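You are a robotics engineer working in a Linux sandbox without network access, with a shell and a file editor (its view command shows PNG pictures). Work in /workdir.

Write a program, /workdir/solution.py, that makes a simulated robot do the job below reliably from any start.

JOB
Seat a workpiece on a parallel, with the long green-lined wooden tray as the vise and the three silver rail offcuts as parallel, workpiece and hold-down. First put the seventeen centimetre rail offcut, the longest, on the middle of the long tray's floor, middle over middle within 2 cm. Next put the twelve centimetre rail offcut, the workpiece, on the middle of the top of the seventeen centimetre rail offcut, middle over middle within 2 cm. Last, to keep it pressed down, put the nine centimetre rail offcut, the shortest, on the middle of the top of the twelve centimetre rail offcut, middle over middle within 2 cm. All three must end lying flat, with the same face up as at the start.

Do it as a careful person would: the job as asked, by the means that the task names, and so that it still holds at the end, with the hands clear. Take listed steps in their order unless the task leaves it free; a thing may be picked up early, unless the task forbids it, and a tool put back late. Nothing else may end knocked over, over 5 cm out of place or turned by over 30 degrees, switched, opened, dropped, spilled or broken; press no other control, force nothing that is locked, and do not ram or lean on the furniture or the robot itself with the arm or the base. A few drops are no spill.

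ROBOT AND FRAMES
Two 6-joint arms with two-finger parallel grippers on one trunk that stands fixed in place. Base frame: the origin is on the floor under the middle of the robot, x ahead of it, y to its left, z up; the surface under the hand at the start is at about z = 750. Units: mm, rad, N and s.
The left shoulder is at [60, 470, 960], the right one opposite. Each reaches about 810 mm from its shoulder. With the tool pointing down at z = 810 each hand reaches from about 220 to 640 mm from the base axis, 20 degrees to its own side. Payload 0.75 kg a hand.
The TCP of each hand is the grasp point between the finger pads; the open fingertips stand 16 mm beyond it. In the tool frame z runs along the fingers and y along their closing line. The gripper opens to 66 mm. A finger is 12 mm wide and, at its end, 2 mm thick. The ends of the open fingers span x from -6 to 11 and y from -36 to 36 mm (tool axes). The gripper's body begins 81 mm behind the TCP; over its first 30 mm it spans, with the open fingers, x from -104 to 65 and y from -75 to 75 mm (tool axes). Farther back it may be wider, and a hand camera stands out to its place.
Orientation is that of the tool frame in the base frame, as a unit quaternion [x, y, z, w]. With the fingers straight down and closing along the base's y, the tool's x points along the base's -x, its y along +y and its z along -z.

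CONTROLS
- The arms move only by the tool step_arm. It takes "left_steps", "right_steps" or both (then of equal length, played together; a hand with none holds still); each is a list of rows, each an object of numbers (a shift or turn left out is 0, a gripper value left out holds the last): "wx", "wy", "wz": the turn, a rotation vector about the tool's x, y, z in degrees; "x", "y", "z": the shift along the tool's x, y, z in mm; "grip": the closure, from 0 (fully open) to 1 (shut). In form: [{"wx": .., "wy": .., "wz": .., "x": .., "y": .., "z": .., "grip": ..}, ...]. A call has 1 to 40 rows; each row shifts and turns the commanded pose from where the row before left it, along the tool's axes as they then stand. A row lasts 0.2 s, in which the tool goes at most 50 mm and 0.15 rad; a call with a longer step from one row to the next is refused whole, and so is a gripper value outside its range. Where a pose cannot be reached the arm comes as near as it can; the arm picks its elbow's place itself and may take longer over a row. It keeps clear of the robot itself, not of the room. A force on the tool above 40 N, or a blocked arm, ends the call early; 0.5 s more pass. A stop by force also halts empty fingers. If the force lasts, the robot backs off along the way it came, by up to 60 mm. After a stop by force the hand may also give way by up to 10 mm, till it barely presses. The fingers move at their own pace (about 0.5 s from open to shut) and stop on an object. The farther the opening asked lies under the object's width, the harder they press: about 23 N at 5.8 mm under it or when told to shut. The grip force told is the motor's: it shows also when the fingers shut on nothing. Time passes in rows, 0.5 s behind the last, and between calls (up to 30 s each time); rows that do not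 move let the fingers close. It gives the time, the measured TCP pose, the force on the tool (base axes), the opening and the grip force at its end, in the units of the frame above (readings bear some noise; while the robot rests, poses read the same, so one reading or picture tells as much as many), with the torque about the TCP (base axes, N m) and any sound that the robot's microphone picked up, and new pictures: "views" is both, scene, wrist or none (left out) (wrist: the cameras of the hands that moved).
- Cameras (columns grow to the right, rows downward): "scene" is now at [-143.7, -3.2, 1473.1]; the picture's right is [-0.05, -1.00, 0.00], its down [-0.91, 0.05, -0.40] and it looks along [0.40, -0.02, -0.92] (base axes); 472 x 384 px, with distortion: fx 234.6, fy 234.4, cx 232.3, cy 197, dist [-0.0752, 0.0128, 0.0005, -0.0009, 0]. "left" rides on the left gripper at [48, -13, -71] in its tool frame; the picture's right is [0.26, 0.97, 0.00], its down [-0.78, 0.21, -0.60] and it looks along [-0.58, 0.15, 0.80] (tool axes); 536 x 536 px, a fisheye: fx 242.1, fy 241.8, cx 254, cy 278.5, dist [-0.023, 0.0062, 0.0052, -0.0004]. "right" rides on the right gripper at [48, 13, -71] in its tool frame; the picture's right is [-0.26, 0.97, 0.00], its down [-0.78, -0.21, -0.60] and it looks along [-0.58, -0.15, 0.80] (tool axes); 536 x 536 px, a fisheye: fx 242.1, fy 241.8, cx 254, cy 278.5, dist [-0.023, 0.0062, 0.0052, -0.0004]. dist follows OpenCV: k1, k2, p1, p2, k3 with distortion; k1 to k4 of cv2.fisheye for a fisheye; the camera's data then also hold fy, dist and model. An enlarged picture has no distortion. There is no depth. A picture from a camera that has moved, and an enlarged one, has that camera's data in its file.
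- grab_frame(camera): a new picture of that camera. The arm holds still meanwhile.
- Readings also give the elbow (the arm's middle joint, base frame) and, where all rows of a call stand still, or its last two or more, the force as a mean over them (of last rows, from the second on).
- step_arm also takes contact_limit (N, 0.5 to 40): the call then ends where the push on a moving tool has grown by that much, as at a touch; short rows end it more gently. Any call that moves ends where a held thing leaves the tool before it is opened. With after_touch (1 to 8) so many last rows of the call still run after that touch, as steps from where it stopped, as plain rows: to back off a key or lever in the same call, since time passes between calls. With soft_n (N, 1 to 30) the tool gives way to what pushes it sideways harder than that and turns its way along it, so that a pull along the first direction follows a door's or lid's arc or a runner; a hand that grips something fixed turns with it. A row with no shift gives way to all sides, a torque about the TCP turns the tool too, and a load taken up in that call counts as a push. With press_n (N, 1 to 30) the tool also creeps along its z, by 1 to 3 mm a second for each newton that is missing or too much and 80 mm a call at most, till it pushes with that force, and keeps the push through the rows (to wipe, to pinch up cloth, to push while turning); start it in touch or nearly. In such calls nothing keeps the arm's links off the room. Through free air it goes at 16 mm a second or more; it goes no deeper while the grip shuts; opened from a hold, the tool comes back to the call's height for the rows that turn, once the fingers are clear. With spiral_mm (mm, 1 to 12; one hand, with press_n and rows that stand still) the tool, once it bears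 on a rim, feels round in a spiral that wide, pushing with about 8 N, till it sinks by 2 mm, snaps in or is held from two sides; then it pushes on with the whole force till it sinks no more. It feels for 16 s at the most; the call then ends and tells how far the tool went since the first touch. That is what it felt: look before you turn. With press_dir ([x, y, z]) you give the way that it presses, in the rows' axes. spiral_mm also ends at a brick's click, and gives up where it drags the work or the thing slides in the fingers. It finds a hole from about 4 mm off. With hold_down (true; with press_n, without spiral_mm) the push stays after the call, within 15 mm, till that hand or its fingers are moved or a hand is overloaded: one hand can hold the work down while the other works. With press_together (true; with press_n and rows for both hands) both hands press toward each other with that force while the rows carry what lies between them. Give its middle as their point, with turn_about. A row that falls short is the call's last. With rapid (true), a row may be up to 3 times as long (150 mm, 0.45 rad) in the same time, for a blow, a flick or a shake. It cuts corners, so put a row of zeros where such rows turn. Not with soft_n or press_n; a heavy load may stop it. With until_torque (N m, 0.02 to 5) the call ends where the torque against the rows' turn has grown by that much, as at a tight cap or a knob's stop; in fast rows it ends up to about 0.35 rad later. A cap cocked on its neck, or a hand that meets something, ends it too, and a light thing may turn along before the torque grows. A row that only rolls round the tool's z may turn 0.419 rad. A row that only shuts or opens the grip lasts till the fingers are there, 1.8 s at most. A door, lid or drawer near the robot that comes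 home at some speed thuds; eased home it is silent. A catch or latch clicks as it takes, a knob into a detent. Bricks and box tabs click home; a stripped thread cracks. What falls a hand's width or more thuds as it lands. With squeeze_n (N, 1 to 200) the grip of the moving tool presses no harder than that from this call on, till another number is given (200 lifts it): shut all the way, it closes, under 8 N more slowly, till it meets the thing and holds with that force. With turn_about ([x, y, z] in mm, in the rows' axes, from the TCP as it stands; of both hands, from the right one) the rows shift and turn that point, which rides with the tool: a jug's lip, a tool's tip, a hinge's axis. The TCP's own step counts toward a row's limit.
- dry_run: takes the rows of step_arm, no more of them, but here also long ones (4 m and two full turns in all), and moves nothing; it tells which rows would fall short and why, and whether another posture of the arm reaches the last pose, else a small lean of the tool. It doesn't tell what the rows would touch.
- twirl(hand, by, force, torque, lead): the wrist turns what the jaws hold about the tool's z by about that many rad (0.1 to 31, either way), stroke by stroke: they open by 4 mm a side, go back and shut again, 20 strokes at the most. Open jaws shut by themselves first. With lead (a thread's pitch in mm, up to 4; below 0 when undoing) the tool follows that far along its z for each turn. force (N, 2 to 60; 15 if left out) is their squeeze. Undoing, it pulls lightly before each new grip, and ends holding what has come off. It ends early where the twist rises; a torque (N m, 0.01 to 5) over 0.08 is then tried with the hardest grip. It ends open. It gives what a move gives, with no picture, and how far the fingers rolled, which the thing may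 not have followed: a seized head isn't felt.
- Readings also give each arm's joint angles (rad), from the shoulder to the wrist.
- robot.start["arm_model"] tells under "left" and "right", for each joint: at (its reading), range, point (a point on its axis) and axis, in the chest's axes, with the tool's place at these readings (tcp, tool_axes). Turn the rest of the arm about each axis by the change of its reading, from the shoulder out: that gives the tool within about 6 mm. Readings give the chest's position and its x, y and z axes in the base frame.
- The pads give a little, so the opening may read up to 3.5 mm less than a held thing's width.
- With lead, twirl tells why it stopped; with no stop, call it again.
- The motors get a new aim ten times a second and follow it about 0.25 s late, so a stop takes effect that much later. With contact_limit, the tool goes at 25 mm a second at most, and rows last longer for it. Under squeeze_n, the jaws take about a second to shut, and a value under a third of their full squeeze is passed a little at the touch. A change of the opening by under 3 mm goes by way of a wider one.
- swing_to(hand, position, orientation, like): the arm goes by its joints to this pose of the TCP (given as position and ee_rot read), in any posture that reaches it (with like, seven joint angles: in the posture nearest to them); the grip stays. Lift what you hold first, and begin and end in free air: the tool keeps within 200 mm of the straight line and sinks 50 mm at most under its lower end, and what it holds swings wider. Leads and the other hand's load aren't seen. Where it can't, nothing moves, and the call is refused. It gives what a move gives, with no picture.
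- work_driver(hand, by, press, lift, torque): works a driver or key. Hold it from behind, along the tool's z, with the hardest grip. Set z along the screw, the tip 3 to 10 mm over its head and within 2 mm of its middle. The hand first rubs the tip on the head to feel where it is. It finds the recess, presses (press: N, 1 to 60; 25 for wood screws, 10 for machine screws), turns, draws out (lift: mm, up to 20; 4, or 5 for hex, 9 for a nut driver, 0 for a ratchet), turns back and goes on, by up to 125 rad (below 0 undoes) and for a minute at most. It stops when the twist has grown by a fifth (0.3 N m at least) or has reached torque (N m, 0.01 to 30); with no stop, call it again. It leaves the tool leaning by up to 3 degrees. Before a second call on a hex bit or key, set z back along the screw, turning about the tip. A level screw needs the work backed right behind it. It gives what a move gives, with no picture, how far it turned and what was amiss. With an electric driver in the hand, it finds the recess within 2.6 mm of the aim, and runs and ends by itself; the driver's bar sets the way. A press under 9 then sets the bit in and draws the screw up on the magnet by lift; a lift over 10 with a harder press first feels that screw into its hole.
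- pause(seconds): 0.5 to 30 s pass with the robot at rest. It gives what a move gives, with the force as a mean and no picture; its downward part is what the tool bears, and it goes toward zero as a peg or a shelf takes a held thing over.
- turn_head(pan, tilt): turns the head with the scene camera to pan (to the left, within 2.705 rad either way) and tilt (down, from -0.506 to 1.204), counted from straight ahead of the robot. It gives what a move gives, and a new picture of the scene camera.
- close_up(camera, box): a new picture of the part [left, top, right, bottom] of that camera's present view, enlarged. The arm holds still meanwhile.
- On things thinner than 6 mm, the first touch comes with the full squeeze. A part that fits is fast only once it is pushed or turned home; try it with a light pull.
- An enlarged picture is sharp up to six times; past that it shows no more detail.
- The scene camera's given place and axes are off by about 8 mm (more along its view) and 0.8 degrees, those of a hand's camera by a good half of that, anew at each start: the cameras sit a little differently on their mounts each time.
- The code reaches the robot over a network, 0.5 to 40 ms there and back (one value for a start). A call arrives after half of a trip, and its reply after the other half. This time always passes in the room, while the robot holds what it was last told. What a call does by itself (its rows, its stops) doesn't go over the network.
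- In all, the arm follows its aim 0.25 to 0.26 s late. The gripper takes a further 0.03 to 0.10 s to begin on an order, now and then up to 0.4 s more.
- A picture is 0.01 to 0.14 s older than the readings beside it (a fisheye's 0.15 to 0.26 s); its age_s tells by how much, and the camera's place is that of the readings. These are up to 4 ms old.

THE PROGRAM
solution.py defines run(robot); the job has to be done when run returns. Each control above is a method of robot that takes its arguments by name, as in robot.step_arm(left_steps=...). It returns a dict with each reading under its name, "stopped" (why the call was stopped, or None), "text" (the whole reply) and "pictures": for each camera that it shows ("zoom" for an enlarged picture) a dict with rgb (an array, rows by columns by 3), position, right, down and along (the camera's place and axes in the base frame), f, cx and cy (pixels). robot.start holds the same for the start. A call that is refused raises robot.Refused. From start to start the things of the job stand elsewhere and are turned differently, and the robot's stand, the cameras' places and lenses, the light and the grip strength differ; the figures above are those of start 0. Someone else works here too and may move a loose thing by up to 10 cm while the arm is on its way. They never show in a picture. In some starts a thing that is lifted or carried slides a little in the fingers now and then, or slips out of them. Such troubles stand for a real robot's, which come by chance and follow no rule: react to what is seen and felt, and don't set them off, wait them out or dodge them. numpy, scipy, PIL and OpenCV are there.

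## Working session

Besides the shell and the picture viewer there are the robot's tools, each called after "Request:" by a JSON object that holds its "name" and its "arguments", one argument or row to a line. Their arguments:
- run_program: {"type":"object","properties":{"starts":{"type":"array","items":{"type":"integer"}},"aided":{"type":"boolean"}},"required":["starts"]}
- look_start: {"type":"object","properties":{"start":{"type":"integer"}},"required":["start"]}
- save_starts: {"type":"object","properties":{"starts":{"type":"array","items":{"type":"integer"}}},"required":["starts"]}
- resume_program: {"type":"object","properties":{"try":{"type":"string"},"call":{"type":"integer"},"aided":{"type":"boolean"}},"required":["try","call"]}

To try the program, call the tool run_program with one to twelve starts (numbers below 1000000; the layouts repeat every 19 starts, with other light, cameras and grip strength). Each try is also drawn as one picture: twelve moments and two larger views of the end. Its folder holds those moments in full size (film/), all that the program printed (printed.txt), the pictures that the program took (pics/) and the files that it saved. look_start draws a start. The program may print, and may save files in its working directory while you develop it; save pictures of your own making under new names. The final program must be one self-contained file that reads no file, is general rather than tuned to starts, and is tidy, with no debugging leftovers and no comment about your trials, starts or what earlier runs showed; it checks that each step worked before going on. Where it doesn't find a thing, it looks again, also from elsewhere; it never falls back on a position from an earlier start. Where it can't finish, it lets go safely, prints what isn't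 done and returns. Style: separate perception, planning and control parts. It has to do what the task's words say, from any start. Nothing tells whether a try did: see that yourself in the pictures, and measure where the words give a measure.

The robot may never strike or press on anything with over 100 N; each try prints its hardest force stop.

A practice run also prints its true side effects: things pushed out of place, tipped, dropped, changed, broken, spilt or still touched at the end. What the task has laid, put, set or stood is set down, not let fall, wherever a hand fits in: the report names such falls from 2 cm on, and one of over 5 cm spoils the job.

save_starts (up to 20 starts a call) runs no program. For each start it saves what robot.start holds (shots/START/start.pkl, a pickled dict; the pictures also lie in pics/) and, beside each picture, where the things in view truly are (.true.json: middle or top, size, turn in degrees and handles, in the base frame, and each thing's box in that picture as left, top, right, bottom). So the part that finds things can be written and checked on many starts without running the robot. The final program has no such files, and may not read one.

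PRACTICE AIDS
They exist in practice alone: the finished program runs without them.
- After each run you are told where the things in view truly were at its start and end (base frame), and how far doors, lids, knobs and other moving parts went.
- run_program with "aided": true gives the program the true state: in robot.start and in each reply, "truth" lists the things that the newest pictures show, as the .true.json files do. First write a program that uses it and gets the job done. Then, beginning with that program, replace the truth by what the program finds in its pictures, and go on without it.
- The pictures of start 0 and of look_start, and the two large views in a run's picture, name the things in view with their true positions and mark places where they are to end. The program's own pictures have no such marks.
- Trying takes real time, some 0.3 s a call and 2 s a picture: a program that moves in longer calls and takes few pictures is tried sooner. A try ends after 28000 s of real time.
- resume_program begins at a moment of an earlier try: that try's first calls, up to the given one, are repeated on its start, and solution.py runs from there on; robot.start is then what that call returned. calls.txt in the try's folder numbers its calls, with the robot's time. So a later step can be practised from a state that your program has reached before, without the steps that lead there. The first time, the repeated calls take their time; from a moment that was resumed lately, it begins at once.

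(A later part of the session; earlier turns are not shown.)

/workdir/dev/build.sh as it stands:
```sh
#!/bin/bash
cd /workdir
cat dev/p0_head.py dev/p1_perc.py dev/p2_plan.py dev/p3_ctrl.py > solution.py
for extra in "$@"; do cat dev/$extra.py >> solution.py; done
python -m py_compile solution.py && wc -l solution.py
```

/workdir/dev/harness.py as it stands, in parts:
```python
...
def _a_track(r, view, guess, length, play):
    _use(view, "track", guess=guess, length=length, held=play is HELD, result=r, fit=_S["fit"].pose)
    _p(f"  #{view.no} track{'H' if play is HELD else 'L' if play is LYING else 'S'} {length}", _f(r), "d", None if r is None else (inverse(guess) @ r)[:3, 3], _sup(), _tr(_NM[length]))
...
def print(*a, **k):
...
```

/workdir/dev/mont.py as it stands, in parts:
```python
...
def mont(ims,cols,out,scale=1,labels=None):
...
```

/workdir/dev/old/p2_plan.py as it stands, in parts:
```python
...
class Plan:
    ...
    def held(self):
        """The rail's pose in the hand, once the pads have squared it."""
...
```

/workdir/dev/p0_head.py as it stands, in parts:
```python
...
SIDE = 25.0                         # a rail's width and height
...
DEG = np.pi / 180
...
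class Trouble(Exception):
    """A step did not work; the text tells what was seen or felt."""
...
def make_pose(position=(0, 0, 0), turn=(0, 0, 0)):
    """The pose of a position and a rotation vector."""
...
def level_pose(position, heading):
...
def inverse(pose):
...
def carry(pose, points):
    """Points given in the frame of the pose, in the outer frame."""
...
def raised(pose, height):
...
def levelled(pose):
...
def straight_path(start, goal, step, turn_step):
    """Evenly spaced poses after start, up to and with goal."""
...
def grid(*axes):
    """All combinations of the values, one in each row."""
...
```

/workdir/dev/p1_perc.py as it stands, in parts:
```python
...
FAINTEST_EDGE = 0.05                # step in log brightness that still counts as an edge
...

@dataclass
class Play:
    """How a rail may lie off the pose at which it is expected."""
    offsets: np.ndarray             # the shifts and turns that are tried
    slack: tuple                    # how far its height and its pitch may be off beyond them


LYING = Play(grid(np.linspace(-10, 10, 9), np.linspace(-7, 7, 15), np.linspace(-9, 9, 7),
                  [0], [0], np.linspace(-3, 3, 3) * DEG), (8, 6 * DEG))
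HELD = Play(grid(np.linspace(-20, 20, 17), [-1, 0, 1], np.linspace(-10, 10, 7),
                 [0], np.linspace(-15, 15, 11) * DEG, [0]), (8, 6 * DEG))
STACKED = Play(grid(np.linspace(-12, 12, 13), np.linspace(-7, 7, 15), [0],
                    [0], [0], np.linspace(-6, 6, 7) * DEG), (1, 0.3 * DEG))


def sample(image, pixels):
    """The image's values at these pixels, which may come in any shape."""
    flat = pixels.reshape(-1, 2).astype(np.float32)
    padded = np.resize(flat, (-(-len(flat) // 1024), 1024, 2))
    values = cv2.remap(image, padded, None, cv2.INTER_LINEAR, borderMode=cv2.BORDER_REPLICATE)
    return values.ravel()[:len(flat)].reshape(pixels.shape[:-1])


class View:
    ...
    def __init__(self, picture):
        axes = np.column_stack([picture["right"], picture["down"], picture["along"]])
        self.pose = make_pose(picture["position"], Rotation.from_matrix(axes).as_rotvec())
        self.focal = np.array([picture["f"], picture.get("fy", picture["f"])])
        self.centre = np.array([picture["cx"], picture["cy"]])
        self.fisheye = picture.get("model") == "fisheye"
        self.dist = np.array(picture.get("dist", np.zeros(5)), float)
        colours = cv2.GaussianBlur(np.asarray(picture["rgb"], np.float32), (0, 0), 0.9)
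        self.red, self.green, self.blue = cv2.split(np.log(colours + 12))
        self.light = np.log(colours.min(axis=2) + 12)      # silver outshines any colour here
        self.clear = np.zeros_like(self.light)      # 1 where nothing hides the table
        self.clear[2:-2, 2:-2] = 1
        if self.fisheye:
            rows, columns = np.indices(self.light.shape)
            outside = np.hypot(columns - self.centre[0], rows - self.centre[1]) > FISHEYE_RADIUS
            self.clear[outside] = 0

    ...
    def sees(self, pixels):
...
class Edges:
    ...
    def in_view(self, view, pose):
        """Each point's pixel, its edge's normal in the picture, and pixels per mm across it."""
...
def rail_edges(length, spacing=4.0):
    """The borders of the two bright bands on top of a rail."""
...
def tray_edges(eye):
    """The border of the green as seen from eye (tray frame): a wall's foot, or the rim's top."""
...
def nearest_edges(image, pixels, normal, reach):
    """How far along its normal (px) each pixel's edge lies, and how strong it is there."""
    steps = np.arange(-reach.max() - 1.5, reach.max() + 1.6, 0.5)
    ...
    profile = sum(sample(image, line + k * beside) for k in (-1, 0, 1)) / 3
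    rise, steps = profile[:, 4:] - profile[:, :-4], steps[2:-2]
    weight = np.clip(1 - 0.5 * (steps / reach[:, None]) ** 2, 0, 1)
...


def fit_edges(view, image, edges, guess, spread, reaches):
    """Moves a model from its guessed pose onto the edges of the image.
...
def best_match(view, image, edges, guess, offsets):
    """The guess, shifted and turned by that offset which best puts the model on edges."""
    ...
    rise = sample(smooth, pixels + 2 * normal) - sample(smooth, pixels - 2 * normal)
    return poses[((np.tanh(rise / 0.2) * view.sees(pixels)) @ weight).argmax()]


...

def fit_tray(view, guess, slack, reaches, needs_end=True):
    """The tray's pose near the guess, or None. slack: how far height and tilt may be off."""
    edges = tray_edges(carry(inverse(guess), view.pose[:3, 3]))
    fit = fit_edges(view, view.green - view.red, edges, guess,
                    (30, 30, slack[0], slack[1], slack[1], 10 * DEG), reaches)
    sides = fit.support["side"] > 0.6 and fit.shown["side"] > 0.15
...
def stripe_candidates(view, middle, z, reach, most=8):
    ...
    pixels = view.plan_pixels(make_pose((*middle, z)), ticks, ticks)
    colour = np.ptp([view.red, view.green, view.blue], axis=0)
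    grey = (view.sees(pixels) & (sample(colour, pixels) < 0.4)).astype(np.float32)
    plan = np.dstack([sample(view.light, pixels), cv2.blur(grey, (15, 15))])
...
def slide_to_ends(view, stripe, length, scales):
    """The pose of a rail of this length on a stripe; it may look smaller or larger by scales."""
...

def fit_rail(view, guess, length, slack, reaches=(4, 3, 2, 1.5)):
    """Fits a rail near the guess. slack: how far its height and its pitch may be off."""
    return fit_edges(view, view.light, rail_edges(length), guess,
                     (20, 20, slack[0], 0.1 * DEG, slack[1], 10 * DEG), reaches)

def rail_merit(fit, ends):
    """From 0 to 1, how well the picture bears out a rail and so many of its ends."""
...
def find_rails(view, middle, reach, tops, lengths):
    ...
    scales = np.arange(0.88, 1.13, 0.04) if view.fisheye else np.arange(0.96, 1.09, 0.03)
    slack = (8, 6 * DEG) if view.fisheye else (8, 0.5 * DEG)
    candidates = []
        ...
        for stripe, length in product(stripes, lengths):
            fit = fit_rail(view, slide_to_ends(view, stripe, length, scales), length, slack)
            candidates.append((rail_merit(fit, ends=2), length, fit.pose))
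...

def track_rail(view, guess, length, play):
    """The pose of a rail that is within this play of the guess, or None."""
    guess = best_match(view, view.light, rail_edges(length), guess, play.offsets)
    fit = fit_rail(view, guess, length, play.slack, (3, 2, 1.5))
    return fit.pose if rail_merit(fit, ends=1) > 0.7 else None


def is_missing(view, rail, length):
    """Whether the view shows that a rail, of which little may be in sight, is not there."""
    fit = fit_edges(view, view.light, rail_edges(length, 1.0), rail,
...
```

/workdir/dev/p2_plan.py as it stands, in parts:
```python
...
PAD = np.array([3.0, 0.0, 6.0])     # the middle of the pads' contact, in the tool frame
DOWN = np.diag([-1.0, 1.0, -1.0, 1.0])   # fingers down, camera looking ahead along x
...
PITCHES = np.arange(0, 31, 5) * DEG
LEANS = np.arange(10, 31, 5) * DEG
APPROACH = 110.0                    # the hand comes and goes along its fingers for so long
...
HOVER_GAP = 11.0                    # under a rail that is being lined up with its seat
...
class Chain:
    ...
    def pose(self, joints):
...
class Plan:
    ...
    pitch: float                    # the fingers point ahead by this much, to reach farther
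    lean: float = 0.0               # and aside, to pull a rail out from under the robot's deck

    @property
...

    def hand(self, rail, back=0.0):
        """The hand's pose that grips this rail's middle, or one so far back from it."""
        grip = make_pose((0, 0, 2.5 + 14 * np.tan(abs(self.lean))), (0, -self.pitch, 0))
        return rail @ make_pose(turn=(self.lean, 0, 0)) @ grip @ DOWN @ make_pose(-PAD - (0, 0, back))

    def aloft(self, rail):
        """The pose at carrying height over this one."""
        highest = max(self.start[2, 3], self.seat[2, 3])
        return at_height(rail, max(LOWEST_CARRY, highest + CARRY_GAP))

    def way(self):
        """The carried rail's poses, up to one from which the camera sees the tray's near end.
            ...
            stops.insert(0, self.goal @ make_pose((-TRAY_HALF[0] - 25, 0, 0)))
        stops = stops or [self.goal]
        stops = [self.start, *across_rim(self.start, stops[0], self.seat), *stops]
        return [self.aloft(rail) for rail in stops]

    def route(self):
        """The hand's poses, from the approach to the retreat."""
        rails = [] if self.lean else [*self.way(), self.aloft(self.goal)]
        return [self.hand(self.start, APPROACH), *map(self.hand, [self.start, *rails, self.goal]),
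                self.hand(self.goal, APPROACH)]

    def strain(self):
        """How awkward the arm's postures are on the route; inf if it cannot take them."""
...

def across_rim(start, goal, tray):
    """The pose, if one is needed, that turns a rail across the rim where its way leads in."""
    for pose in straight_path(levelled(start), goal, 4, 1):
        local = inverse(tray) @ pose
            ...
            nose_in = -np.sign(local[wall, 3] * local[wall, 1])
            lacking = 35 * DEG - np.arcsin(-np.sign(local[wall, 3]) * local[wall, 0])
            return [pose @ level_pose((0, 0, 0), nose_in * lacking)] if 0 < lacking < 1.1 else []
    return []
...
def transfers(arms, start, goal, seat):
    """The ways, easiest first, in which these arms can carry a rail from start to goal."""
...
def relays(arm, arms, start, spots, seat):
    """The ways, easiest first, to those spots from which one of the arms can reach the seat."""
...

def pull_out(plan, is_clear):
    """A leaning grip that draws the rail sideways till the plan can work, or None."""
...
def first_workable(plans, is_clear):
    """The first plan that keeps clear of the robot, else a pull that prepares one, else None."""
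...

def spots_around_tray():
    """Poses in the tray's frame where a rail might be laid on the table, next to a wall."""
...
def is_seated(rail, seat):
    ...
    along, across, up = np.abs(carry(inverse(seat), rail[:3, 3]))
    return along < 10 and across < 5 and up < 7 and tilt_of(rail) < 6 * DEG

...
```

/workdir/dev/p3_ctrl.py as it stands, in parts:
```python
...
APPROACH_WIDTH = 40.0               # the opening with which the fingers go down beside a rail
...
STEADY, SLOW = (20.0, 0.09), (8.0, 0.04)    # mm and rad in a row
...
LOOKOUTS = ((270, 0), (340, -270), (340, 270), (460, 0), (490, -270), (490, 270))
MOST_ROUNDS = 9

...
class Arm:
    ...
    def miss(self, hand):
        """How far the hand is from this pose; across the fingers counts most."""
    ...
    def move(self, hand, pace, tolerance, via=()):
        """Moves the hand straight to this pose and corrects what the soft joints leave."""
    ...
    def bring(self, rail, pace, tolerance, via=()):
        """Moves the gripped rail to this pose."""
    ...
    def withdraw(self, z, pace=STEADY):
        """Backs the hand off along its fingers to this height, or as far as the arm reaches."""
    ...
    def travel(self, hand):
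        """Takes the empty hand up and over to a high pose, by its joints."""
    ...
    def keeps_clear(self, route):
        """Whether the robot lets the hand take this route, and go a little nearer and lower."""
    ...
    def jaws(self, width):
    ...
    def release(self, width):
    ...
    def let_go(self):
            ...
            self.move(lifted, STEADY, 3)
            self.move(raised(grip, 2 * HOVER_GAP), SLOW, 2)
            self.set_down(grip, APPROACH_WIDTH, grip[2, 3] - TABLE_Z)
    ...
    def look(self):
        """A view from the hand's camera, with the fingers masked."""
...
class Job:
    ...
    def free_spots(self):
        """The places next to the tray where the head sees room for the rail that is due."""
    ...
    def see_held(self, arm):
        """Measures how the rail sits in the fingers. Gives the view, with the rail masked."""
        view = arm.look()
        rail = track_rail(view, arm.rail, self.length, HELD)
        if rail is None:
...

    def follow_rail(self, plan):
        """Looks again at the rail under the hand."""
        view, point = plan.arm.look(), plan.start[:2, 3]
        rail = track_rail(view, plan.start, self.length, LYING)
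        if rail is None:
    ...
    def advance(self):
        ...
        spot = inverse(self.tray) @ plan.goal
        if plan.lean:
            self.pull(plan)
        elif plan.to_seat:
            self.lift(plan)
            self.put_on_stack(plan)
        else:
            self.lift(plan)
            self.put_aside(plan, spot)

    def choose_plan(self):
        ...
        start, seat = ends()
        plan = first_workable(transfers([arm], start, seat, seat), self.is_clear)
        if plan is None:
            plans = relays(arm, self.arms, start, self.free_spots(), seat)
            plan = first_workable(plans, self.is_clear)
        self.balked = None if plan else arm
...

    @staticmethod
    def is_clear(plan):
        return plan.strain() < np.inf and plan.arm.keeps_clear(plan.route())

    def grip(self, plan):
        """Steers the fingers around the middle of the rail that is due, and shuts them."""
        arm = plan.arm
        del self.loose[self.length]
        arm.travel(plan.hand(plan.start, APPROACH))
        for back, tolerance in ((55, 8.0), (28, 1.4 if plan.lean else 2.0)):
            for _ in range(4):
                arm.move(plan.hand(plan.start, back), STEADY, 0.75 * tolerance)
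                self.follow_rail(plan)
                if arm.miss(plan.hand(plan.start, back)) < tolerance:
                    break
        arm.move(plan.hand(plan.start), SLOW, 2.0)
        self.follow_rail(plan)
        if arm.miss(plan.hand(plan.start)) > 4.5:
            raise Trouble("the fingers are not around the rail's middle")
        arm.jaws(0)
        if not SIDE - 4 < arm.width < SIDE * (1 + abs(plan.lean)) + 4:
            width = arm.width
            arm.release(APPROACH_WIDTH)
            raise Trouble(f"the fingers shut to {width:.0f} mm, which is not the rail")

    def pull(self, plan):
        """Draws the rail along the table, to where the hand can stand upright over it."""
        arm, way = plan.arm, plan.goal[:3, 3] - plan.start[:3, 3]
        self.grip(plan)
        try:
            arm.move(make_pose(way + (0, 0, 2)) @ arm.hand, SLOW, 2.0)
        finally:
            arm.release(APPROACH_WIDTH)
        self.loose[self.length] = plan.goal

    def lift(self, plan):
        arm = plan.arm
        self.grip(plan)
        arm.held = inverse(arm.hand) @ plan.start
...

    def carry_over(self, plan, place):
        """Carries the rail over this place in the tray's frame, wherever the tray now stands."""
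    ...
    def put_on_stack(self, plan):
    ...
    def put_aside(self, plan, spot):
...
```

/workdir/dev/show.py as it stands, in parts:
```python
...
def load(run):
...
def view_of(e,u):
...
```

```bash
cd /workdir/dev && mkdir -p old/v3 && cp p*.py harness.py old/v3/ && python - <<'E'
import re
s=open('p1_perc.py').read()
a=s.index('@dataclass\nclass Play'); b=s.index('def sample(')
s=s[:a]+'''@dataclass
class Play:
    """How a rail may lie off the pose at which it is expected."""
    offsets: np.ndarray             # the shifts and turns that are tried
    slack: tuple                    # how far beyond them it may be off: along, up, and in pitch


LYING = Play(grid(np.linspace(-10, 10, 9), np.linspace(-7, 7, 15), np.linspace(-9, 9, 7),
                  [0], [0], np.linspace(-3, 3, 3) * DEG), (20, 8, 6 * DEG))
GRIPPED = Play(grid([0], np.linspace(-3, 3, 7), np.linspace(-10, 4, 8),
                    [0], np.linspace(-15, 15, 11) * DEG, [0]), (0.5, 8, 6 * DEG))
STACKED = Play(grid(np.linspace(-12, 12, 13), np.linspace(-7, 7, 15), [0],
                    [0], [0], np.linspace(-6, 6, 7) * DEG), (20, 1, 0.3 * DEG))


'''+s[b:]
s=s.replace('''    """Fits a rail near the guess. slack: how far its height and its pitch may be off."""
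    return fit_edges(view, view.light, rail_edges(length), guess,
                     (20, 20, slack[0], 0.1 * DEG, slack[1], 10 * DEG), reaches)''','''    """Fits a rail near the guess. slack: how far it may be off along, up, and in pitch."""
    along, up, pitch = slack
    return fit_edges(view, view.light, rail_edges(length), guess,
                     (along, 20, up, 0.1 * DEG, pitch, 10 * DEG), reaches)''')
s=s.replace("slack = (8, 6 * DEG) if view.fisheye else (8, 0.5 * DEG)","slack = 20, 8, (6 if view.fisheye else 0.5) * DEG")
a=s.index('def track_rail'); b=s.index('def is_missing')
s=s[:a]+'''def track_rail(view, guess, length, play):
    """The pose of a rail that is within this play of the guess, or None."""
    shifted = best_match(view, view.light, rail_edges(length), guess, play.offsets)
    fits = [fit_rail(view, start, length, play.slack, (3, 2, 1.5)) for start in (guess, shifted)]
    fit = max(fits, key=lambda fit: rail_merit(fit, ends=1) + 0.1 * rail_merit(fit, ends=2))
    return fit.pose if rail_merit(fit, ends=1) > 0.7 else None


'''+s[b:]
open('p1_perc.py','w').write(s)
E
sed -i 's/self.length, HELD)/self.length, GRIPPED)/' p3_ctrl.py
cat > t10.py <<'E'
from show import *
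import os
runs=sorted(p.split('/')[-2] for p in glob.glob('/workdir/runs/0*/log.pkl') if p.split('/')[-2]>='008')
def variant(v,e,k):
    c=np.log(cv2.GaussianBlur(np.asarray(e['picture']['rgb'],np.float32),(0,0),0.9)+12)
    v.light=c.min(2)-k*(c.max(2)-c.min(2))
ks=[0,0.5,1.0]
res={k:[] for k in ks}
for run in runs:
    L=load(run)
    for i,e in enumerate(L):
        for u in e['uses']:
            if u['kind']!='track' or not u['held']: continue
            v=view_of(e,u);out=[]
            for k in ks:
                variant(v,e,k);g=u['guess'];n=u['length']
                sh=best_match(v,v.light,rail_edges(n),g,GRIPPED.offsets)
                fits=[fit_rail(v,s,n,GRIPPED.slack,(3,2,1.5)) for s in (g,sh)]
                m=[rail_merit(f,1)+.1*rail_merit(f,2) for f in fits];f=fits[int(np.argmax(m))]
                d=inverse(g)@f.pose
                res[k].append(rail_merit(f,1));out.append((rail_merit(f,1),d[:3,3],np.degrees(np.arcsin(d[2,0])),f.support['side'],f.support['slot']))
            if min(o[0] for o in out)<0.8 or max(abs(o[2]) for o in out)>2:
                print(run,i,n,' | '.join(f"{o[0]:.2f} {o[1]} p{o[2]:.1f} si{o[3]:.2f}" for o in out))
for k in ks: print(k,np.mean(res[k]),np.percentile(res[k],[0,2,5,10,25]).round(2)*100,len(res[k]))
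E
python t10.py
```

```text
008_start0 18 120 0.99 [0.2 0.3 0.1] p2.3 si1.00 | 0.99 [0.2 0.3 0. ] p2.4 si1.00 | 0.99 [0.2 0.3 0.1] p2.4 si1.00
008_start0 116 170 0.99 [ 0.1 -0.1 -0.2] p3.3 si0.98 | 0.99 [ 0.1 -0.1 -0.1] p3.3 si0.98 | 1.00 [-0.2 -0.   0. ] p3.3 si1.00
009_start0 28 120 0.98 [ 0.4  2.8 -0.2] p2.5 si1.00 | 0.98 [ 0.3  2.8 -0.3] p2.5 si1.00 | 0.98 [ 0.4  2.8 -0.3] p2.6 si1.00
009_start0 30 120 0.90 [0.3 0.5 0.9] p-0.6 si0.82 | 0.96 [0.4 0.6 1.3] p-1.1 si0.94 | 0.91 [0.6 0.6 2.1] p-2.1 si0.84
009_start0 50 90 0.80 [ 0.4  0.5 -0.3] p2.1 si0.67 | 0.80 [ 0.4  0.5 -0.2] p2.1 si0.67 | 0.80 [ 0.4  0.5 -0.2] p2.0 si0.67
009_start4 22 120 0.82 [ 0.1  1.7 -0.6] p2.2 si0.64 | 0.82 [ 0.2  1.7 -0.6] p2.1 si0.64 | 0.82 [ 0.2  1.7 -0.6] p2.1 si0.64
009_start4 23 120 0.97 [-0.2 -0.8  1.7] p-2.2 si0.94 | 0.98 [-0.2 -0.8  1.8] p-2.2 si0.97 | 0.98 [-0.2 -0.8  1.9] p-2.2 si0.97
011_start0 28 120 0.98 [ 0.3  1.1 -0.2] p2.7 si1.00 | 0.98 [ 0.3  1.1 -0.2] p2.8 si1.00 | 0.98 [ 0.3  1.1 -0.2] p2.8 si1.00
011_start0 49 90 0.79 [ 0.6 -1.5 -1.4] p5.6 si0.64 | 0.79 [ 0.5 -1.6 -1.3] p5.6 si0.64 | 0.78 [ 0.5 -1.5 -1.3] p5.6 si0.64
011_start0 50 90 1.00 [0.2 0.6 1.3] p2.3 si1.00 | 1.00 [0.1 0.6 1.4] p2.2 si1.00 | 1.00 [0.1 0.6 1.5] p2.2 si1.00
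012_start0 26 120 0.97 [ 0.4 -0.6 -0.9] p2.1 si1.00 | 0.97 [ 0.4 -0.6 -0.8] p2.1 si1.00 | 0.97 [ 0.5 -0.6 -0.8] p2.1 si1.00
012_start0 27 120 0.92 [ 0.4  0.3 -1.2] p-1.2 si0.88 | 0.91 [ 0.6  0.4 -0.1] p-2.6 si0.84 | 0.94 [ 0.5  0.4 -0.1] p-2.6 si0.88
012_start16 77 120 0.89 [ 0.3  1.2 -1.8] p2.9 si0.81 | 0.89 [ 0.3  1.2 -1.8] p2.8 si0.81 | 0.89 [ 0.3  1.2 -1.8] p2.8 si0.81
012_start16 78 120 0.00 [0.3 0.4 2.2] p-2.1 si0.41 | 0.00 [0.3 0.4 2.3] p-2.2 si0.47 | 0.00 [0.3 0.4 2.5] p-2.4 si0.47
012_start18 53 90 0.80 [0.4 0.3 0.4] p0.6 si0.62 | 0.80 [0.5 0.3 0.4] p0.6 si0.62 | 0.80 [0.5 0.3 0.4] p0.6 si0.62
012_start2 17 120 0.00 [ 0.4 -0.5 -1.2] p-0.5 si0.48 | 0.73 [ 0.5 -0.5 -1.1] p-0.6 si0.50 | 0.75 [ 0.6 -0.5 -1. ] p-0.5 si0.53
012_start2 28 120 0.75 [ 0.2  0.4 -1.6] p0.2 si0.52 | 0.74 [ 0.2  0.4 -1.5] p0.5 si0.52 | 0.76 [ 0.2  0.4 -1.6] p0.2 si0.55
012_start2 29 120 0.75 [-1.4 -0.3 -1. ] p-0.8 si0.52 | 0.86 [-1.4 -0.2 -0.7] p-1.0 si0.74 | 0.90 [-1.4 -0.3 -0.8] p-1.0 si0.84
012_start2 42 90 0.86 [ 0.3 -0.1  1. ] p-1.5 si0.68 | 0.86 [ 0.2 -0.2  1.1] p-1.6 si0.68 | 0.93 [ 0.1 -0.2  1.4] p-2.0 si0.84
012_start9 22 120 1.00 [ 0.4  0.2 -0.4] p2.6 si1.00 | 1.00 [ 0.5  0.2 -0.4] p2.7 si1.00 | 1.00 [ 0.4  0.2 -0.4] p2.7 si1.00
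012_start9 43 90 0.79 [ 0.3  0.6 -2.7] p-1.4 si0.59 | 0.77 [ 0.3  0.8 -3.1] p-1.7 si0.53 | 0.90 [ 0.3  0.5 -2.5] p-1.2 si0.83
012_start9 44 90 0.79 [-0.3  0.4 -0. ] p0.0 si0.61 | 0.89 [-0.4  0.4  0. ] p-0.0 si0.83 | 0.94 [-0.4  0.4  0. ] p-0.0 si0.94
0 0.9153355844320462 [ 0. 75. 79. 84. 90.] 126
0.5 0.9377743282248576 [ 0. 75. 81. 85. 93.] 126
1.0 0.9448051902245606 [ 0. 77. 82. 87. 94.] 126
```

```bash
cd /workdir/dev && cat > v6.py <<'E'
from show import *
S=2.2;box=(110,0,400,400);ims=[];lab=[]
for a in sys.argv[1:]:
    run,n=a.split(':');L=load(run)
    for k in n.split(','):
        e=L[int(k)];u=[u for u in e['uses'] if u['kind']=='track'][0];v=view_of(e,u);n=u['length']
        P=fit_rail(v,u['guess'],n,GRIPPED.slack,(3,2,1.5)).pose
        im=cv2.resize((255*(e['picture']['rgb'][...,::-1]/255)**0.7).astype(np.uint8),None,fx=S,fy=S,interpolation=cv2.INTER_CUBIC)
        ed=rail_edges(n);px,nr,sc=ed.in_view(v,P);off,st=nearest_edges(v.light,px,nr,np.clip(1.5*sc,2.5,30))
        for p,q,o,s,c,sh in zip(px,nr,off,st,sc,v.sees(px)):
            if not sh: continue
            good=s>FAINTEST_EDGE and abs(o)<max(1.2,.8*c)
            f=lambda z:tuple(np.round((z+.5)*S-.5).astype(int).tolist())
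            cv2.circle(im,f(p),2,(255,0,0) if good else (0,0,255) if s>FAINTEST_EDGE else (0,255,255),-1)
            if s>FAINTEST_EDGE: cv2.line(im,f(p),f(p+q*o),(0,255,0),1)
        ims.append(im[int(box[1]*S):int(box[3]*S),int(box[0]*S):int(box[2]*S)]);lab.append(run[-2:]+':'+k)
mont(ims,3,'/workdir/dev/a.png',1,lab)
E
python v6.py 012_start16:78 012_start2:17,28 012_start9:43 012_start18:53 011_start0:49
```

```text
(no output)
```

View /workdir/dev/a.png

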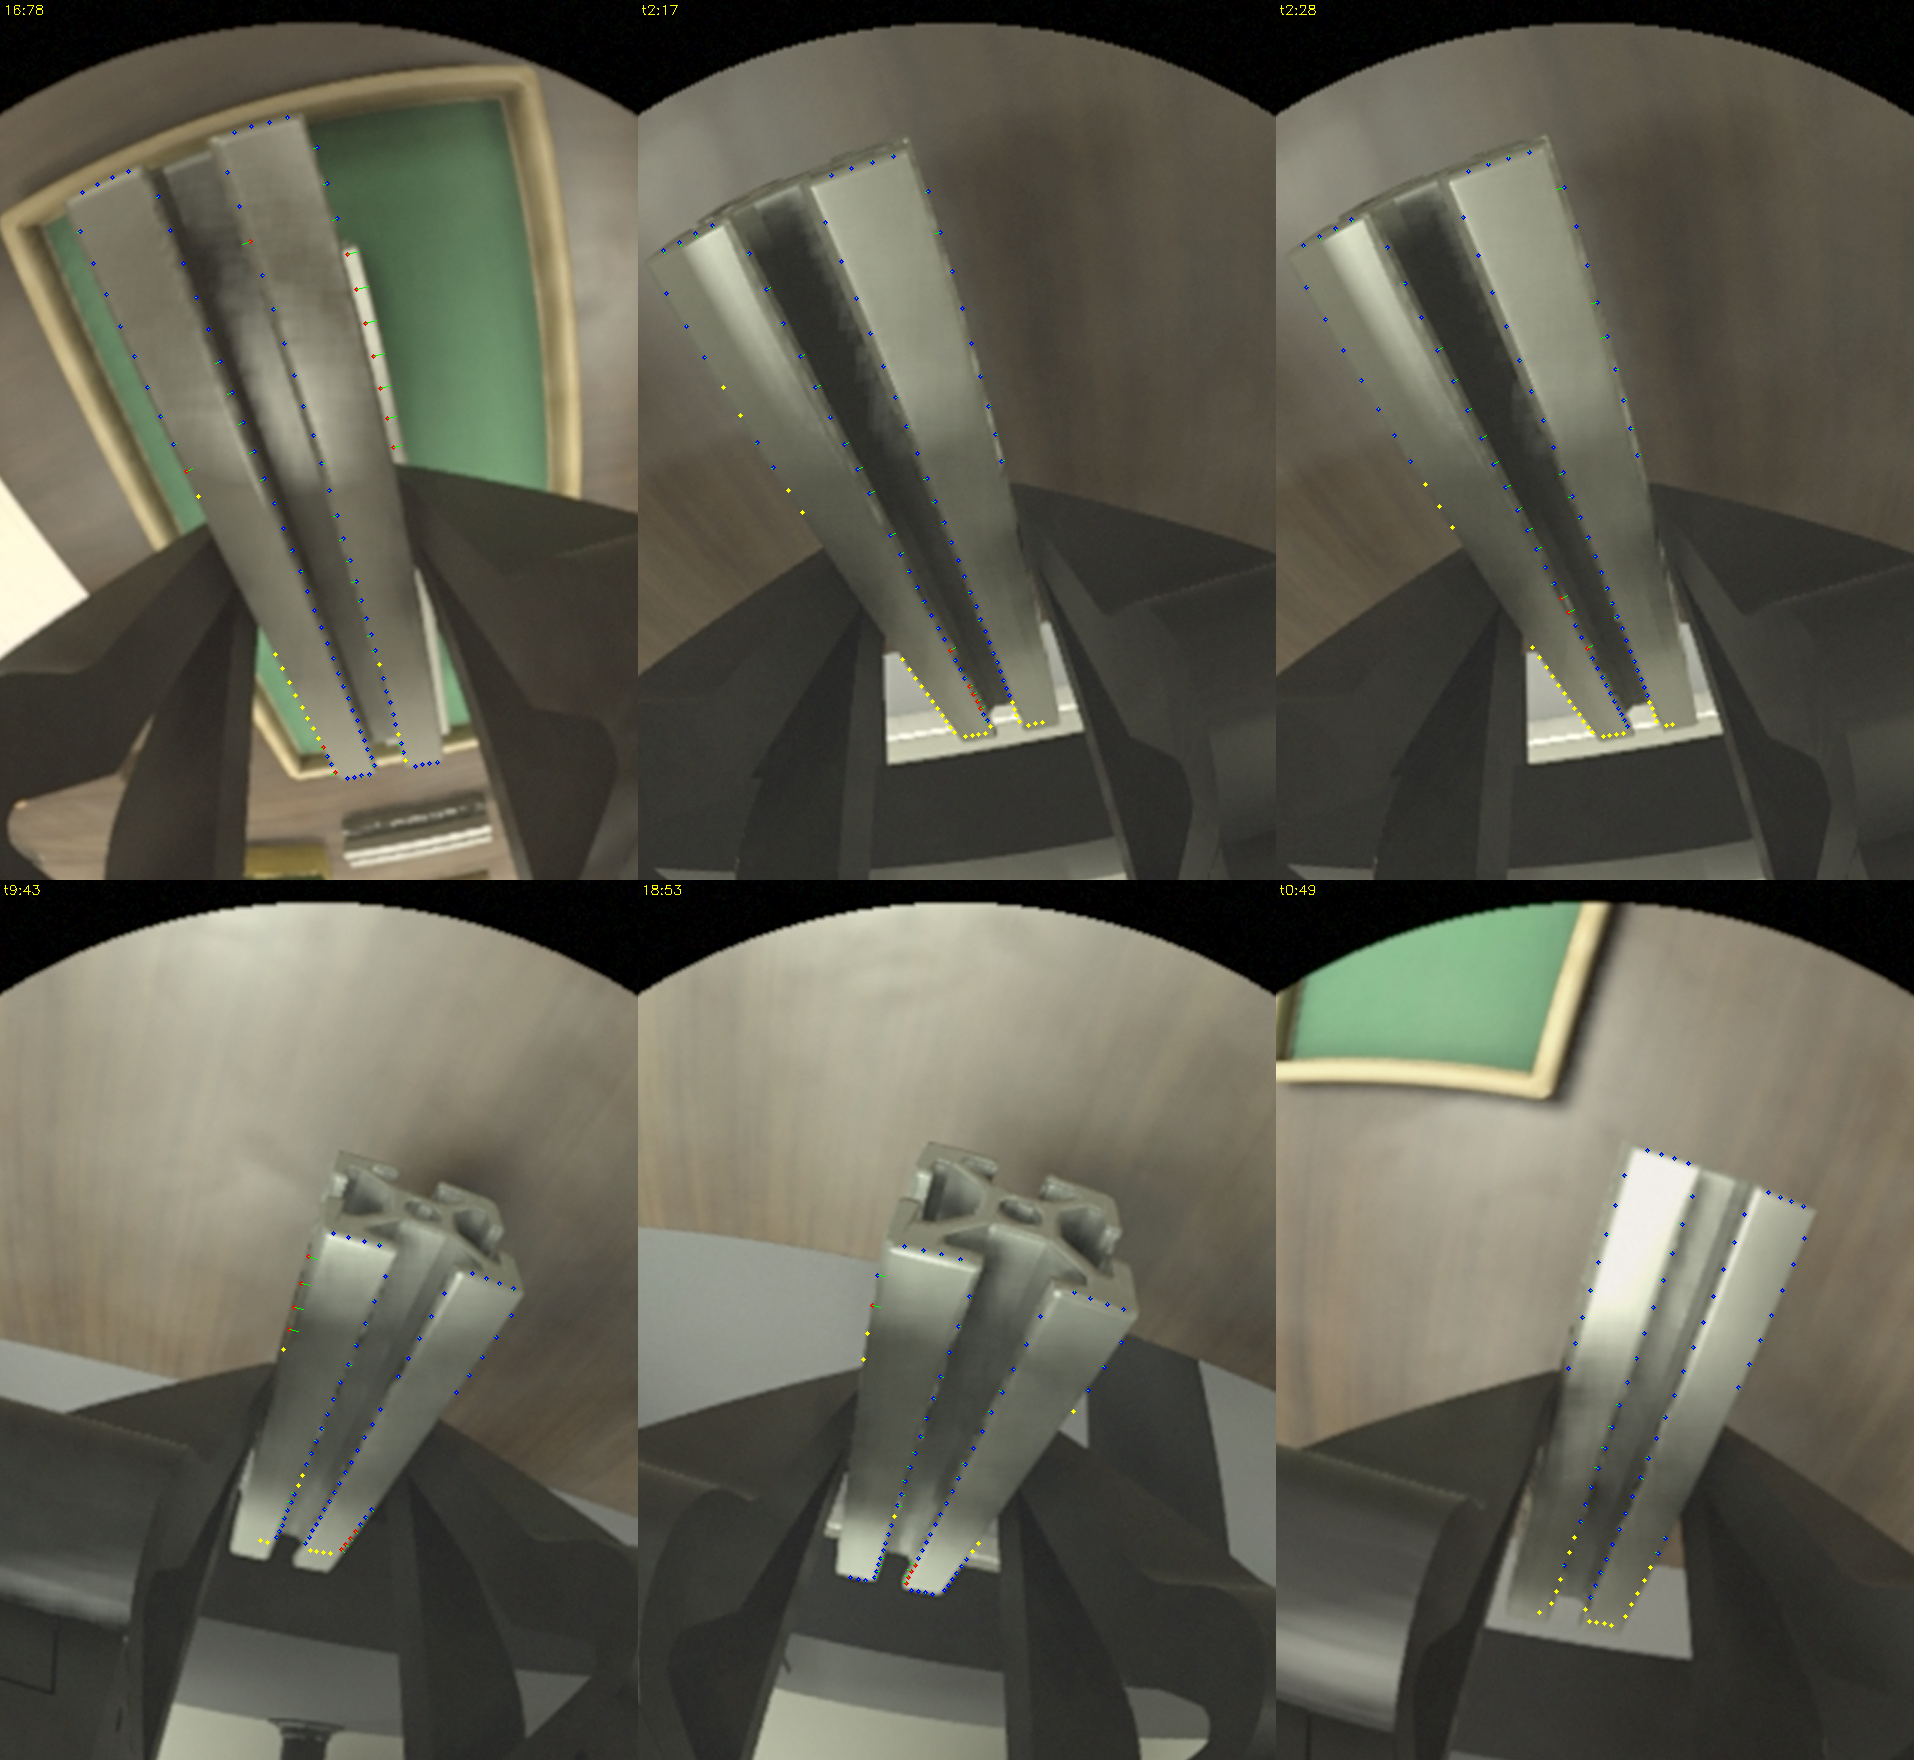

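```bash
cd /workdir/dev && python - <<'E'
s=open('p1_perc.py').read()
s=s.replace("    return values.ravel()[:len(flat)].reshape(pixels.shape[:-1])","    layers = image.shape[2:]\n    return values.reshape(-1, *layers)[:len(flat)].reshape(pixels.shape[:-1] + layers)")
s=s.replace("    rise, steps = profile[:, 4:] - profile[:, :-4], steps[2:-2]","    rise, steps = np.atleast_3d(profile[:, 4:] - profile[:, :-4]).max(axis=2), steps[2:-2]")
s=s.replace("    return poses[((np.tanh(rise / 0.2) * view.sees(pixels)) @ weight).argmax()]","    merit = np.tanh(np.atleast_3d(rise).max(axis=2) / 0.2) * view.sees(pixels)\n    return poses[(merit @ weight).argmax()]")
open('p1_perc.py','w').write(s)
E
cat > t10.py <<'E'
from show import *
runs=sorted(p.split('/')[-2] for p in glob.glob('/workdir/runs/0*/log.pkl') if p.split('/')[-2]>='008')
def img(e,k):
    c=np.log(cv2.GaussianBlur(np.asarray(e['picture']['rgb'],np.float32),(0,0),0.9)+12)
    l,col=c.min(2),c.max(2)-c.min(2)
    return [l,l-col,np.dstack([l,-.5*l]),np.dstack([l-col,-.5*(l-col)]),np.dstack([l,-.5*l,-col]),np.dstack([l-col,-.5*l]),np.dstack([l-col,-.3*l])][k]
ks=range(7)
res={k:[] for k in ks};dd={k:[] for k in ks}
for run in runs:
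    L=load(run);prev={};lasti=-9
    for i,e in enumerate(L):
        for u in e['uses']:
            if u['kind']!='track' or not u['held']: continue
            v=view_of(e,u);n=u['length'];chain=i==lasti+1;lasti=i
            for k in ks:
                v.light=img(e,k);g=v.pose@prev[k] if chain else u['guess']
                sh=best_match(v,v.light,rail_edges(n),g,GRIPPED.offsets)
                fits=[fit_rail(v,s,n,GRIPPED.slack,(3,2,1.5)) for s in (g,sh)]
                m=[rail_merit(f,1)+.1*rail_merit(f,2) for f in fits];f=fits[int(np.argmax(m))]
                d=inverse(g)@f.pose;prev[k]=inverse(v.pose)@f.pose
                res[k].append(rail_merit(f,1))
                if chain: dd[k].append([*d[:3,3],np.degrees(np.arcsin(d[2,0])),np.degrees(np.arcsin(d[1,0]))])
for k in ks:
    a=np.abs(dd[k]);print(k,round(np.mean(res[k]),3),np.percentile(res[k],[0,2,5,10,25]).round(2)*100,'mean',(a.mean(0)*100).round(),'p90',(np.percentile(a,90,axis=0)*100).round(),'max',a.max(0))
E
python t10.py
```

```text
0 0.918 [ 0. 75. 80. 85. 90.] mean [ 9. 16. 75. 50. 13.] p90 [ 27.  43. 199. 133.  38.] max [0.7 1.1 5.8 4.1 1.5]
1 0.948 [ 0. 77. 82. 88. 94.] mean [11. 17. 78. 56. 14.] p90 [ 30.  43. 223. 138.  36.] max [0.7 1.  5.6 3.7 1.4]
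2 0.953 [80. 84. 88. 90. 93.] mean [ 9. 13. 60. 45. 12.] p90 [ 26.  35. 145. 107.  33.] max [0.7 0.8 5.1 3.4 1.2]
3 0.972 [76. 91. 93. 94. 96.] mean [11. 16. 74. 51. 12.] p90 [ 30.  40. 224. 124.  29.] max [0.7 1.4 5.  3.7 1.4]
4 0.981 [86. 92. 95. 96. 97.] mean [10. 15. 64. 44. 12.] p90 [ 31.  39. 200. 111.  35.] max [0.8 1.2 5.1 3.2 1.2]
5 0.976 [82. 92. 93. 95. 97.] mean [11. 17. 74. 52. 13.] p90 [ 30.  41. 217. 112.  32.] max [0.7 1.3 5.  3.6 1.3]
6 0.968 [76. 89. 91. 92. 95.] mean [11. 17. 75. 56. 13.] p90 [ 30.  42. 236. 136.  33.] max [0.7 1.3 5.3 3.6 1.3]
```

```bash
cd /workdir/dev && python - <<'E'
def sub(s,a,b):
    assert s.count(a)==1,(s.count(a),a)
    return s.replace(a,b)
s=open('p1_perc.py').read()
s=sub(s,'''        self.clear = np.zeros_like''','''        self.colour = np.ptp([self.red, self.green, self.blue], axis=0)
        self.outline = np.dstack([self.light, -0.5 * self.light, -self.colour])   # on any ground
        self.clear = np.zeros_like''')
s=sub(s,'''    colour = np.ptp([view.red, view.green, view.blue], axis=0)
    grey = (view.sees(pixels) & (sample(colour, pixels) < 0.4)).astype(np.float32)''','''    grey = (view.sees(pixels) & (sample(view.colour, pixels) < 0.4)).astype(np.float32)''')
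s=sub(s,'''def fit_rail(view, guess, length, slack, reaches=(4, 3, 2, 1.5)):''','''def fit_rail(view, image, guess, length, slack, reaches):''')
s=sub(s,'''    return fit_edges(view, view.light, rail_edges(length), guess,
                     (along''','''    return fit_edges(view, image, rail_edges(length), guess,
                     (along''')
s=sub(s,'''            fit = fit_rail(view, slide_to_ends(view, stripe, length, scales), length, slack)''','''            guess = slide_to_ends(view, stripe, length, scales)
            fit = fit_rail(view, view.light, guess, length, slack, (4, 3, 2, 1.5))''')
s=sub(s,'''    shifted = best_match(view, view.light, rail_edges(length), guess, play.offsets)
    fits = [fit_rail(view, start, length, play.slack, (3, 2, 1.5)) for start in (guess, shifted)]
''','''    image = view.outline if play is GRIPPED else view.light
    starts = guess, best_match(view, image, rail_edges(length), guess, play.offsets)
    fits = [fit_rail(view, image, start, length, play.slack, (3, 2, 1.5)) for start in starts]
''')
s=sub(s,'''def fit_tray(view, guess, slack, reaches, needs_end=True):
    """The tray's pose near the guess, or None. slack: how far height and tilt may be off."""
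    edges = tray_edges(carry(inverse(guess), view.pose[:3, 3]))
    fit = fit_edges(view, view.green - view.red, edges, guess,
                    (30, 30, slack[0], slack[1], slack[1], 10 * DEG), reaches)''','''def fit_tray(view, guess, slack, reaches, needs_end=True):
    """The tray's pose near the guess, or None. slack: how far height and tilt may be off."""
    edges = tray_edges(carry(inverse(guess), view.pose[:3, 3]))
    spread = 30 if needs_end else 0.5, 30, slack[0], slack[1], slack[1], 10 * DEG
    fit = fit_edges(view, view.green - view.red, edges, guess, spread, reaches)''')
open('p1_perc.py','w').write(s)

s=open('p2_plan.py').read()
s=sub(s,"LEANS = np.arange(10, 31, 5) * DEG","LEANS = np.arange(0, 31, 5) * DEG")
s=sub(s,'''    lean: float = 0.0               # and aside, to pull a rail out from under the robot's deck
''','''    lean: float = 0.0               # and aside at the start, to get under the robot's deck
    askew: float = 35 * DEG         # the least angle at which the rail crosses the tray's rim
''')
a=s.index('    def hand(self, rail, back=0.0)'); b=s.index('    def aloft')
s=s[:a]+'''    def hand(self, rail, back=0.0):
        """The hand's pose that grips this rail's middle, or one so far back from it."""
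        grip = make_pose((0, 0, 2.5 + 14 * np.tan(abs(self.lean))), (0, -self.pitch, 0))
        return rail @ grip @ DOWN @ make_pose(-PAD - (0, 0, back))

    @property
    def taken(self):
        """The rail's pose once the fingers, which may lean, have turned it square to them."""
        return self.start @ make_pose(turn=(self.lean, 0, 0))

'''+s[b:]
s=sub(s,'''        stops = stops or [self.goal]
        stops = [self.start, *across_rim(self.start, stops[0], self.seat), *stops]
        return [self.aloft(rail) for rail in stops]
''','''        stops = stops or [self.goal]
        lifted = self.aloft(self.taken @ make_pose((0, 0, APPROACH)))
        stops = [*across_rim(lifted, stops[0], self.seat, self.askew), *stops]
        return [lifted, *map(self.aloft, stops)]
''')
s=sub(s,'''        rails = [] if self.lean else [*self.way(), self.aloft(self.goal)]
        return [self.hand(self.start, APPROACH), *map(self.hand, [self.start, *rails, self.goal]),
                self.hand(self.goal, APPROACH)]''','''        rails = [self.taken, *self.way(), self.aloft(self.goal), self.goal]
        return [self.hand(self.taken, APPROACH), *map(self.hand, rails),
                self.hand(self.goal, APPROACH)]''')
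s=sub(s,"def across_rim(start, goal, tray):","def across_rim(start, goal, tray, angle):")
s=sub(s,"straight_path(levelled(start), goal, 4, 1)","straight_path(start, goal, 4, 1)")
s=sub(s,"lacking = 35 * DEG - ","lacking = angle - ")
s=sub(s,'''            return [pose @ level_pose((0, 0, 0), nose_in * lacking)] if 0 < lacking < 1.1 else []''','''            turned = pose @ level_pose((0, 0, 0), nose_in * lacking)
            return [turned] if 0 < lacking < 1.8 * angle else []''')
a=s.index('def pull_out'); b=s.index('def spots_around_tray')
s=s[:a]+'''def first_workable(plans):
    """The first plan that keeps clear of the robot, leaning away from it if need be, or None."""
    tight = [replace(plan, askew=0.0, lean=-np.sign(plan.start[0, 1]) * lean)
             for lean, plan in product(LEANS, plans[:3])]
    for plan in plans[:3] + tight:
        if plan.strain() < np.inf and plan.arm.keeps_clear(plan.route()):
            return plan
    return None


'''+s[b:]
s=sub(s,"along < 10 and across < 5","along < 13 and across < 6")
open('p2_plan.py','w').write(s)

s=open('p3_ctrl.py').read()
s=sub(s,'''    def follow_rail(self, plan):
        """Looks again at the rail under the hand."""
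        view, point = plan.arm.look(), plan.start[:2, 3]
        rail = track_rail(view, plan.start, self.length, LYING)''','''    def follow_rail(self, plan, play):
        """Looks again at the rail under the hand."""
        view, point = plan.arm.look(), plan.start[:2, 3]
        rail = track_rail(view, plan.start, self.length, play)''')
s=sub(s,'''        if plan.lean:
            self.pull(plan)
        elif plan.to_seat:
            self.lift(plan)
            self.put_on_stack(plan)
        else:
            self.lift(plan)
            self.put_aside(plan, spot)
''','''        self.grip(plan)
        self.lift(plan)
        if plan.to_seat:
            self.put_on_stack(plan)
        else:
            self.put_aside(plan, spot)
''')
s=sub(s,"first_workable(transfers([arm], start, seat, seat), self.is_clear)","first_workable(transfers([arm], start, seat, seat))")
s=sub(s,'''            plans = relays(arm, self.arms, start, self.free_spots(), seat)
            plan = first_workable(plans, self.is_clear)''','''            plan = first_workable(relays(arm, self.arms, start, self.free_spots(), seat))''')
a=s.index('    @staticmethod\n    def is_clear'); b=s.index('    def carry_over')
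s=s[:a]+'''    def grip(self, plan):
        """Steers the fingers around the middle of the rail that is due, and shuts them."""
        arm = plan.arm
        del self.loose[self.length]
        arm.travel(plan.hand(plan.taken, APPROACH))
        for back, tolerance in ((55, 8.0), (28, 2.0 - abs(plan.lean))):
            for _ in range(4):
                arm.move(plan.hand(plan.taken, back), STEADY, 0.75 * tolerance)
                self.follow_rail(plan, LYING)
                if arm.miss(plan.hand(plan.taken, back)) < tolerance:
                    break
        arm.move(plan.hand(plan.taken), SLOW, 2.0)
        self.follow_rail(plan, GRIPPED)
        if arm.miss(plan.hand(plan.taken)) > 4.5:
            raise Trouble("the fingers are not around the rail's middle")
        arm.jaws(0)
        if not SIDE - 4 < arm.width < SIDE * (1 + abs(plan.lean)) + 4:
            width = arm.width
            arm.release(APPROACH_WIDTH)
            raise Trouble(f"the fingers shut to {width:.0f} mm, which is not the rail")

    def lift(self, plan):
        arm, lifted = plan.arm, plan.way()[0]
        arm.held = inverse(plan.hand(np.eye(4)))
        arm.held[[0, 2], 3] = carry(inverse(arm.hand), plan.start[:3, 3])[[0, 2]]
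        arm.way_back = lifted @ inverse(arm.held), arm.hand
        self.stack_in_doubt = True
        arm.withdraw(arm.hand[2, 3] + 20, SLOW)
        arm.bring(lifted, STEADY, 5)
        if arm.width > SIDE + 2:
            raise Trouble("the rail is not square to the fingers")
        self.see_held(arm)

'''+s[b:]
s=sub(s,"            self.move(raised(grip, 2 * HOVER_GAP), SLOW, 2)","            self.move(grip @ make_pose((0, 0, -2 * HOVER_GAP)), SLOW, 2)")
s=sub(s,"MOST_ROUNDS = 9","MOST_ROUNDS = 10")
open('p3_ctrl.py','w').write(s)
s=open('harness.py').read()
s=s.replace("play is HELD","play is GRIPPED")
open('harness.py','w').write(s)
E
cat t8.py | head -60
```

```text
import sys,time,pickle,json,glob
exec(''.join(open(f'dev/{n}.py').read() for n in('p0_head','p1_perc','p2_plan','p3_ctrl')))
np.set_printoptions(precision=0,suppress=True,linewidth=200)
class R: pass
ims=[]
for s in range(19):
    T={}
    for f in glob.glob(f'/workdir/shots/{s}/pics/*.true.json'):
        for t in json.load(open(f))['things']: T[t['name']]=t
    K={k.split()[0]:v for k,v in T.items()}
    r=R();r.start=pickle.load(open(f'shots/{s}/start.pkl','rb'))
    arms=[Arm(r,'left'),Arm(r,'right')]
    tray=level_pose((*K['capture']['centre'][:2],755),(K['capture']['yaw']+90)*DEG)
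    im=np.full((300,560,3),255,np.uint8)
    def px(p): return np.column_stack([280-p[:,1]/2,380-p[:,0]/2]).astype(np.int32)
    def box(P,a,b,col,th=1): cv2.polylines(im,[px(carry(P,[(-a,-b,0),(a,-b,0),(a,b,0),(-a,b,0)]))],True,col,th)
    out=[]
    for lv,n in enumerate(('seventeen','twelve','nine')):
        st=level_pose((*K[n]['centre'][:2],762.5),(K[n]['yaw']+90)*DEG);goal=raised(tray,12.5+25*lv)
        t=time.time();ps=transfers(arms,st,goal,goal)[:1]
        if not ps:
            arm=min(arms,key=lambda a:np.linalg.norm(a.chain.shoulder[:2]-st[:2,3]))
            ps=relays(arm,arms,st,[tray@x for x in spots_around_tray()],goal)[:1]
            if ps: ps+=transfers(arms,ps[0].goal,goal,goal)[:1]
        out.append(' + '.join(f"{p.arm.side[0]} p{np.degrees(p.pitch):.0f} {np.degrees(heading_of(p.start)):.0f}>{np.degrees(heading_of(p.goal)):.0f}" for p in ps)+f' {time.time()-t:.1f}s')
        for p in ps:
            W=p.way()+[p.goal]
            for A,B in zip(W,W[1:]):
                for P in straight_path(A,B,25,.2): box(P,LENGTHS[lv]/2,12.5,[(200,200,200),(255,180,180),(200,160,255)][lv])
        box(st,LENGTHS[lv]/2,12.5,(255,0,0),2)
    print(s,' | '.join(out))
    box(tray,125,65,(0,150,0),2)
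    for k,t in T.items():
        if k.split()[0] not in('capture','seventeen','twelve','nine') and 'size' in t and 'centre' in t:
            box(level_pose(t['centre'],t.get('yaw',0)*DEG),t['size'][0]/2,t['size'][1]/2,(0,0,255) if t['size'][2]>45 else (0,200,255),2)
    cv2.putText(im,str(s),(5,20),0,.7,(0,0,0),2);cv2.rectangle(im,(0,0),(559,299),(0,0,0))
    ims.append(im)
ims.append(np.full_like(im,255))
cv2.imwrite('dev/a.png',cv2.resize(np.vstack([np.hstack(ims[i:i+4]) for i in range(0,20,4)]),None,fx=.75,fy=.75,interpolation=cv2.INTER_AREA))
```

```bash
cd /workdir && python dev/t8.py && dev/build.sh harness
```

```text
0 r p5 90>93 0.2s | r p0 0>93 0.1s | l p15 180>-87 0.2s
1 r p0 90>90 0.1s | r p0 0>90 0.1s | l p5 0>-90 0.1s
2 r p20 90>88 0.2s | r p20 180>88 0.1s | l p0 0>-92 + r p20 88>88 3.5s
3 r p0 90>84 0.2s | r p0 0>84 0.1s | l p0 0>-96 + r p0 84>84 4.3s
4 r p0 90>90 0.2s | r p5 180>90 0.2s | l p15 180>-90 0.2s
5 r p0 90>94 0.2s | r p5 180>94 0.2s | l p10 180>-86 0.2s
6 r p0 90>95 0.1s | r p0 0>95 0.1s | l p0 0>-85 + r p0 95>95 4.0s
7 l p10 -90>-92 0.1s | r p10 0>88 0.1s | l p10 0>-92 0.1s
8 r p0 90>96 0.1s | r p0 0>96 0.1s | l p15 180>-84 0.1s
9 r p5 90>89 0.2s | r p5 0>89 0.1s | l p25 180>-91 0.2s
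10 l p5 -90>-93 0.1s | r p0 0>87 + l p5 -93>-93 3.5s | l p5 180>-93 0.1s
11 r p5 90>107 0.1s | r p0 0>107 0.1s | l p10 180>-73 0.1s
12 r p5 90>95 0.2s | r p5 180>95 0.1s | l p25 0>-85 0.1s
13 l p15 -90>-86 0.1s | r p20 180>94 0.1s | l p10 180>-86 0.1s
14 l p15 -90>-94 0.2s | r p15 180>86 0.2s | l p0 0>-94 0.1s
15 l p0 -90>-97 0.1s | r p10 0>83 0.1s | l p0 0>-97 0.1s
16 r p0 90>90 0.1s | r p5 180>90 0.1s | l p10 0>-90 0.1s
17 r p5 90>90 0.1s | r p5 0>90 0.1s | l p5 0>-90 0.1s
18 l p25 -90>-90 0.1s | r p0 0>90 + l p25 -90>-90 2.4s | l p30 180>-90 0.2s
1392 solution.py
```

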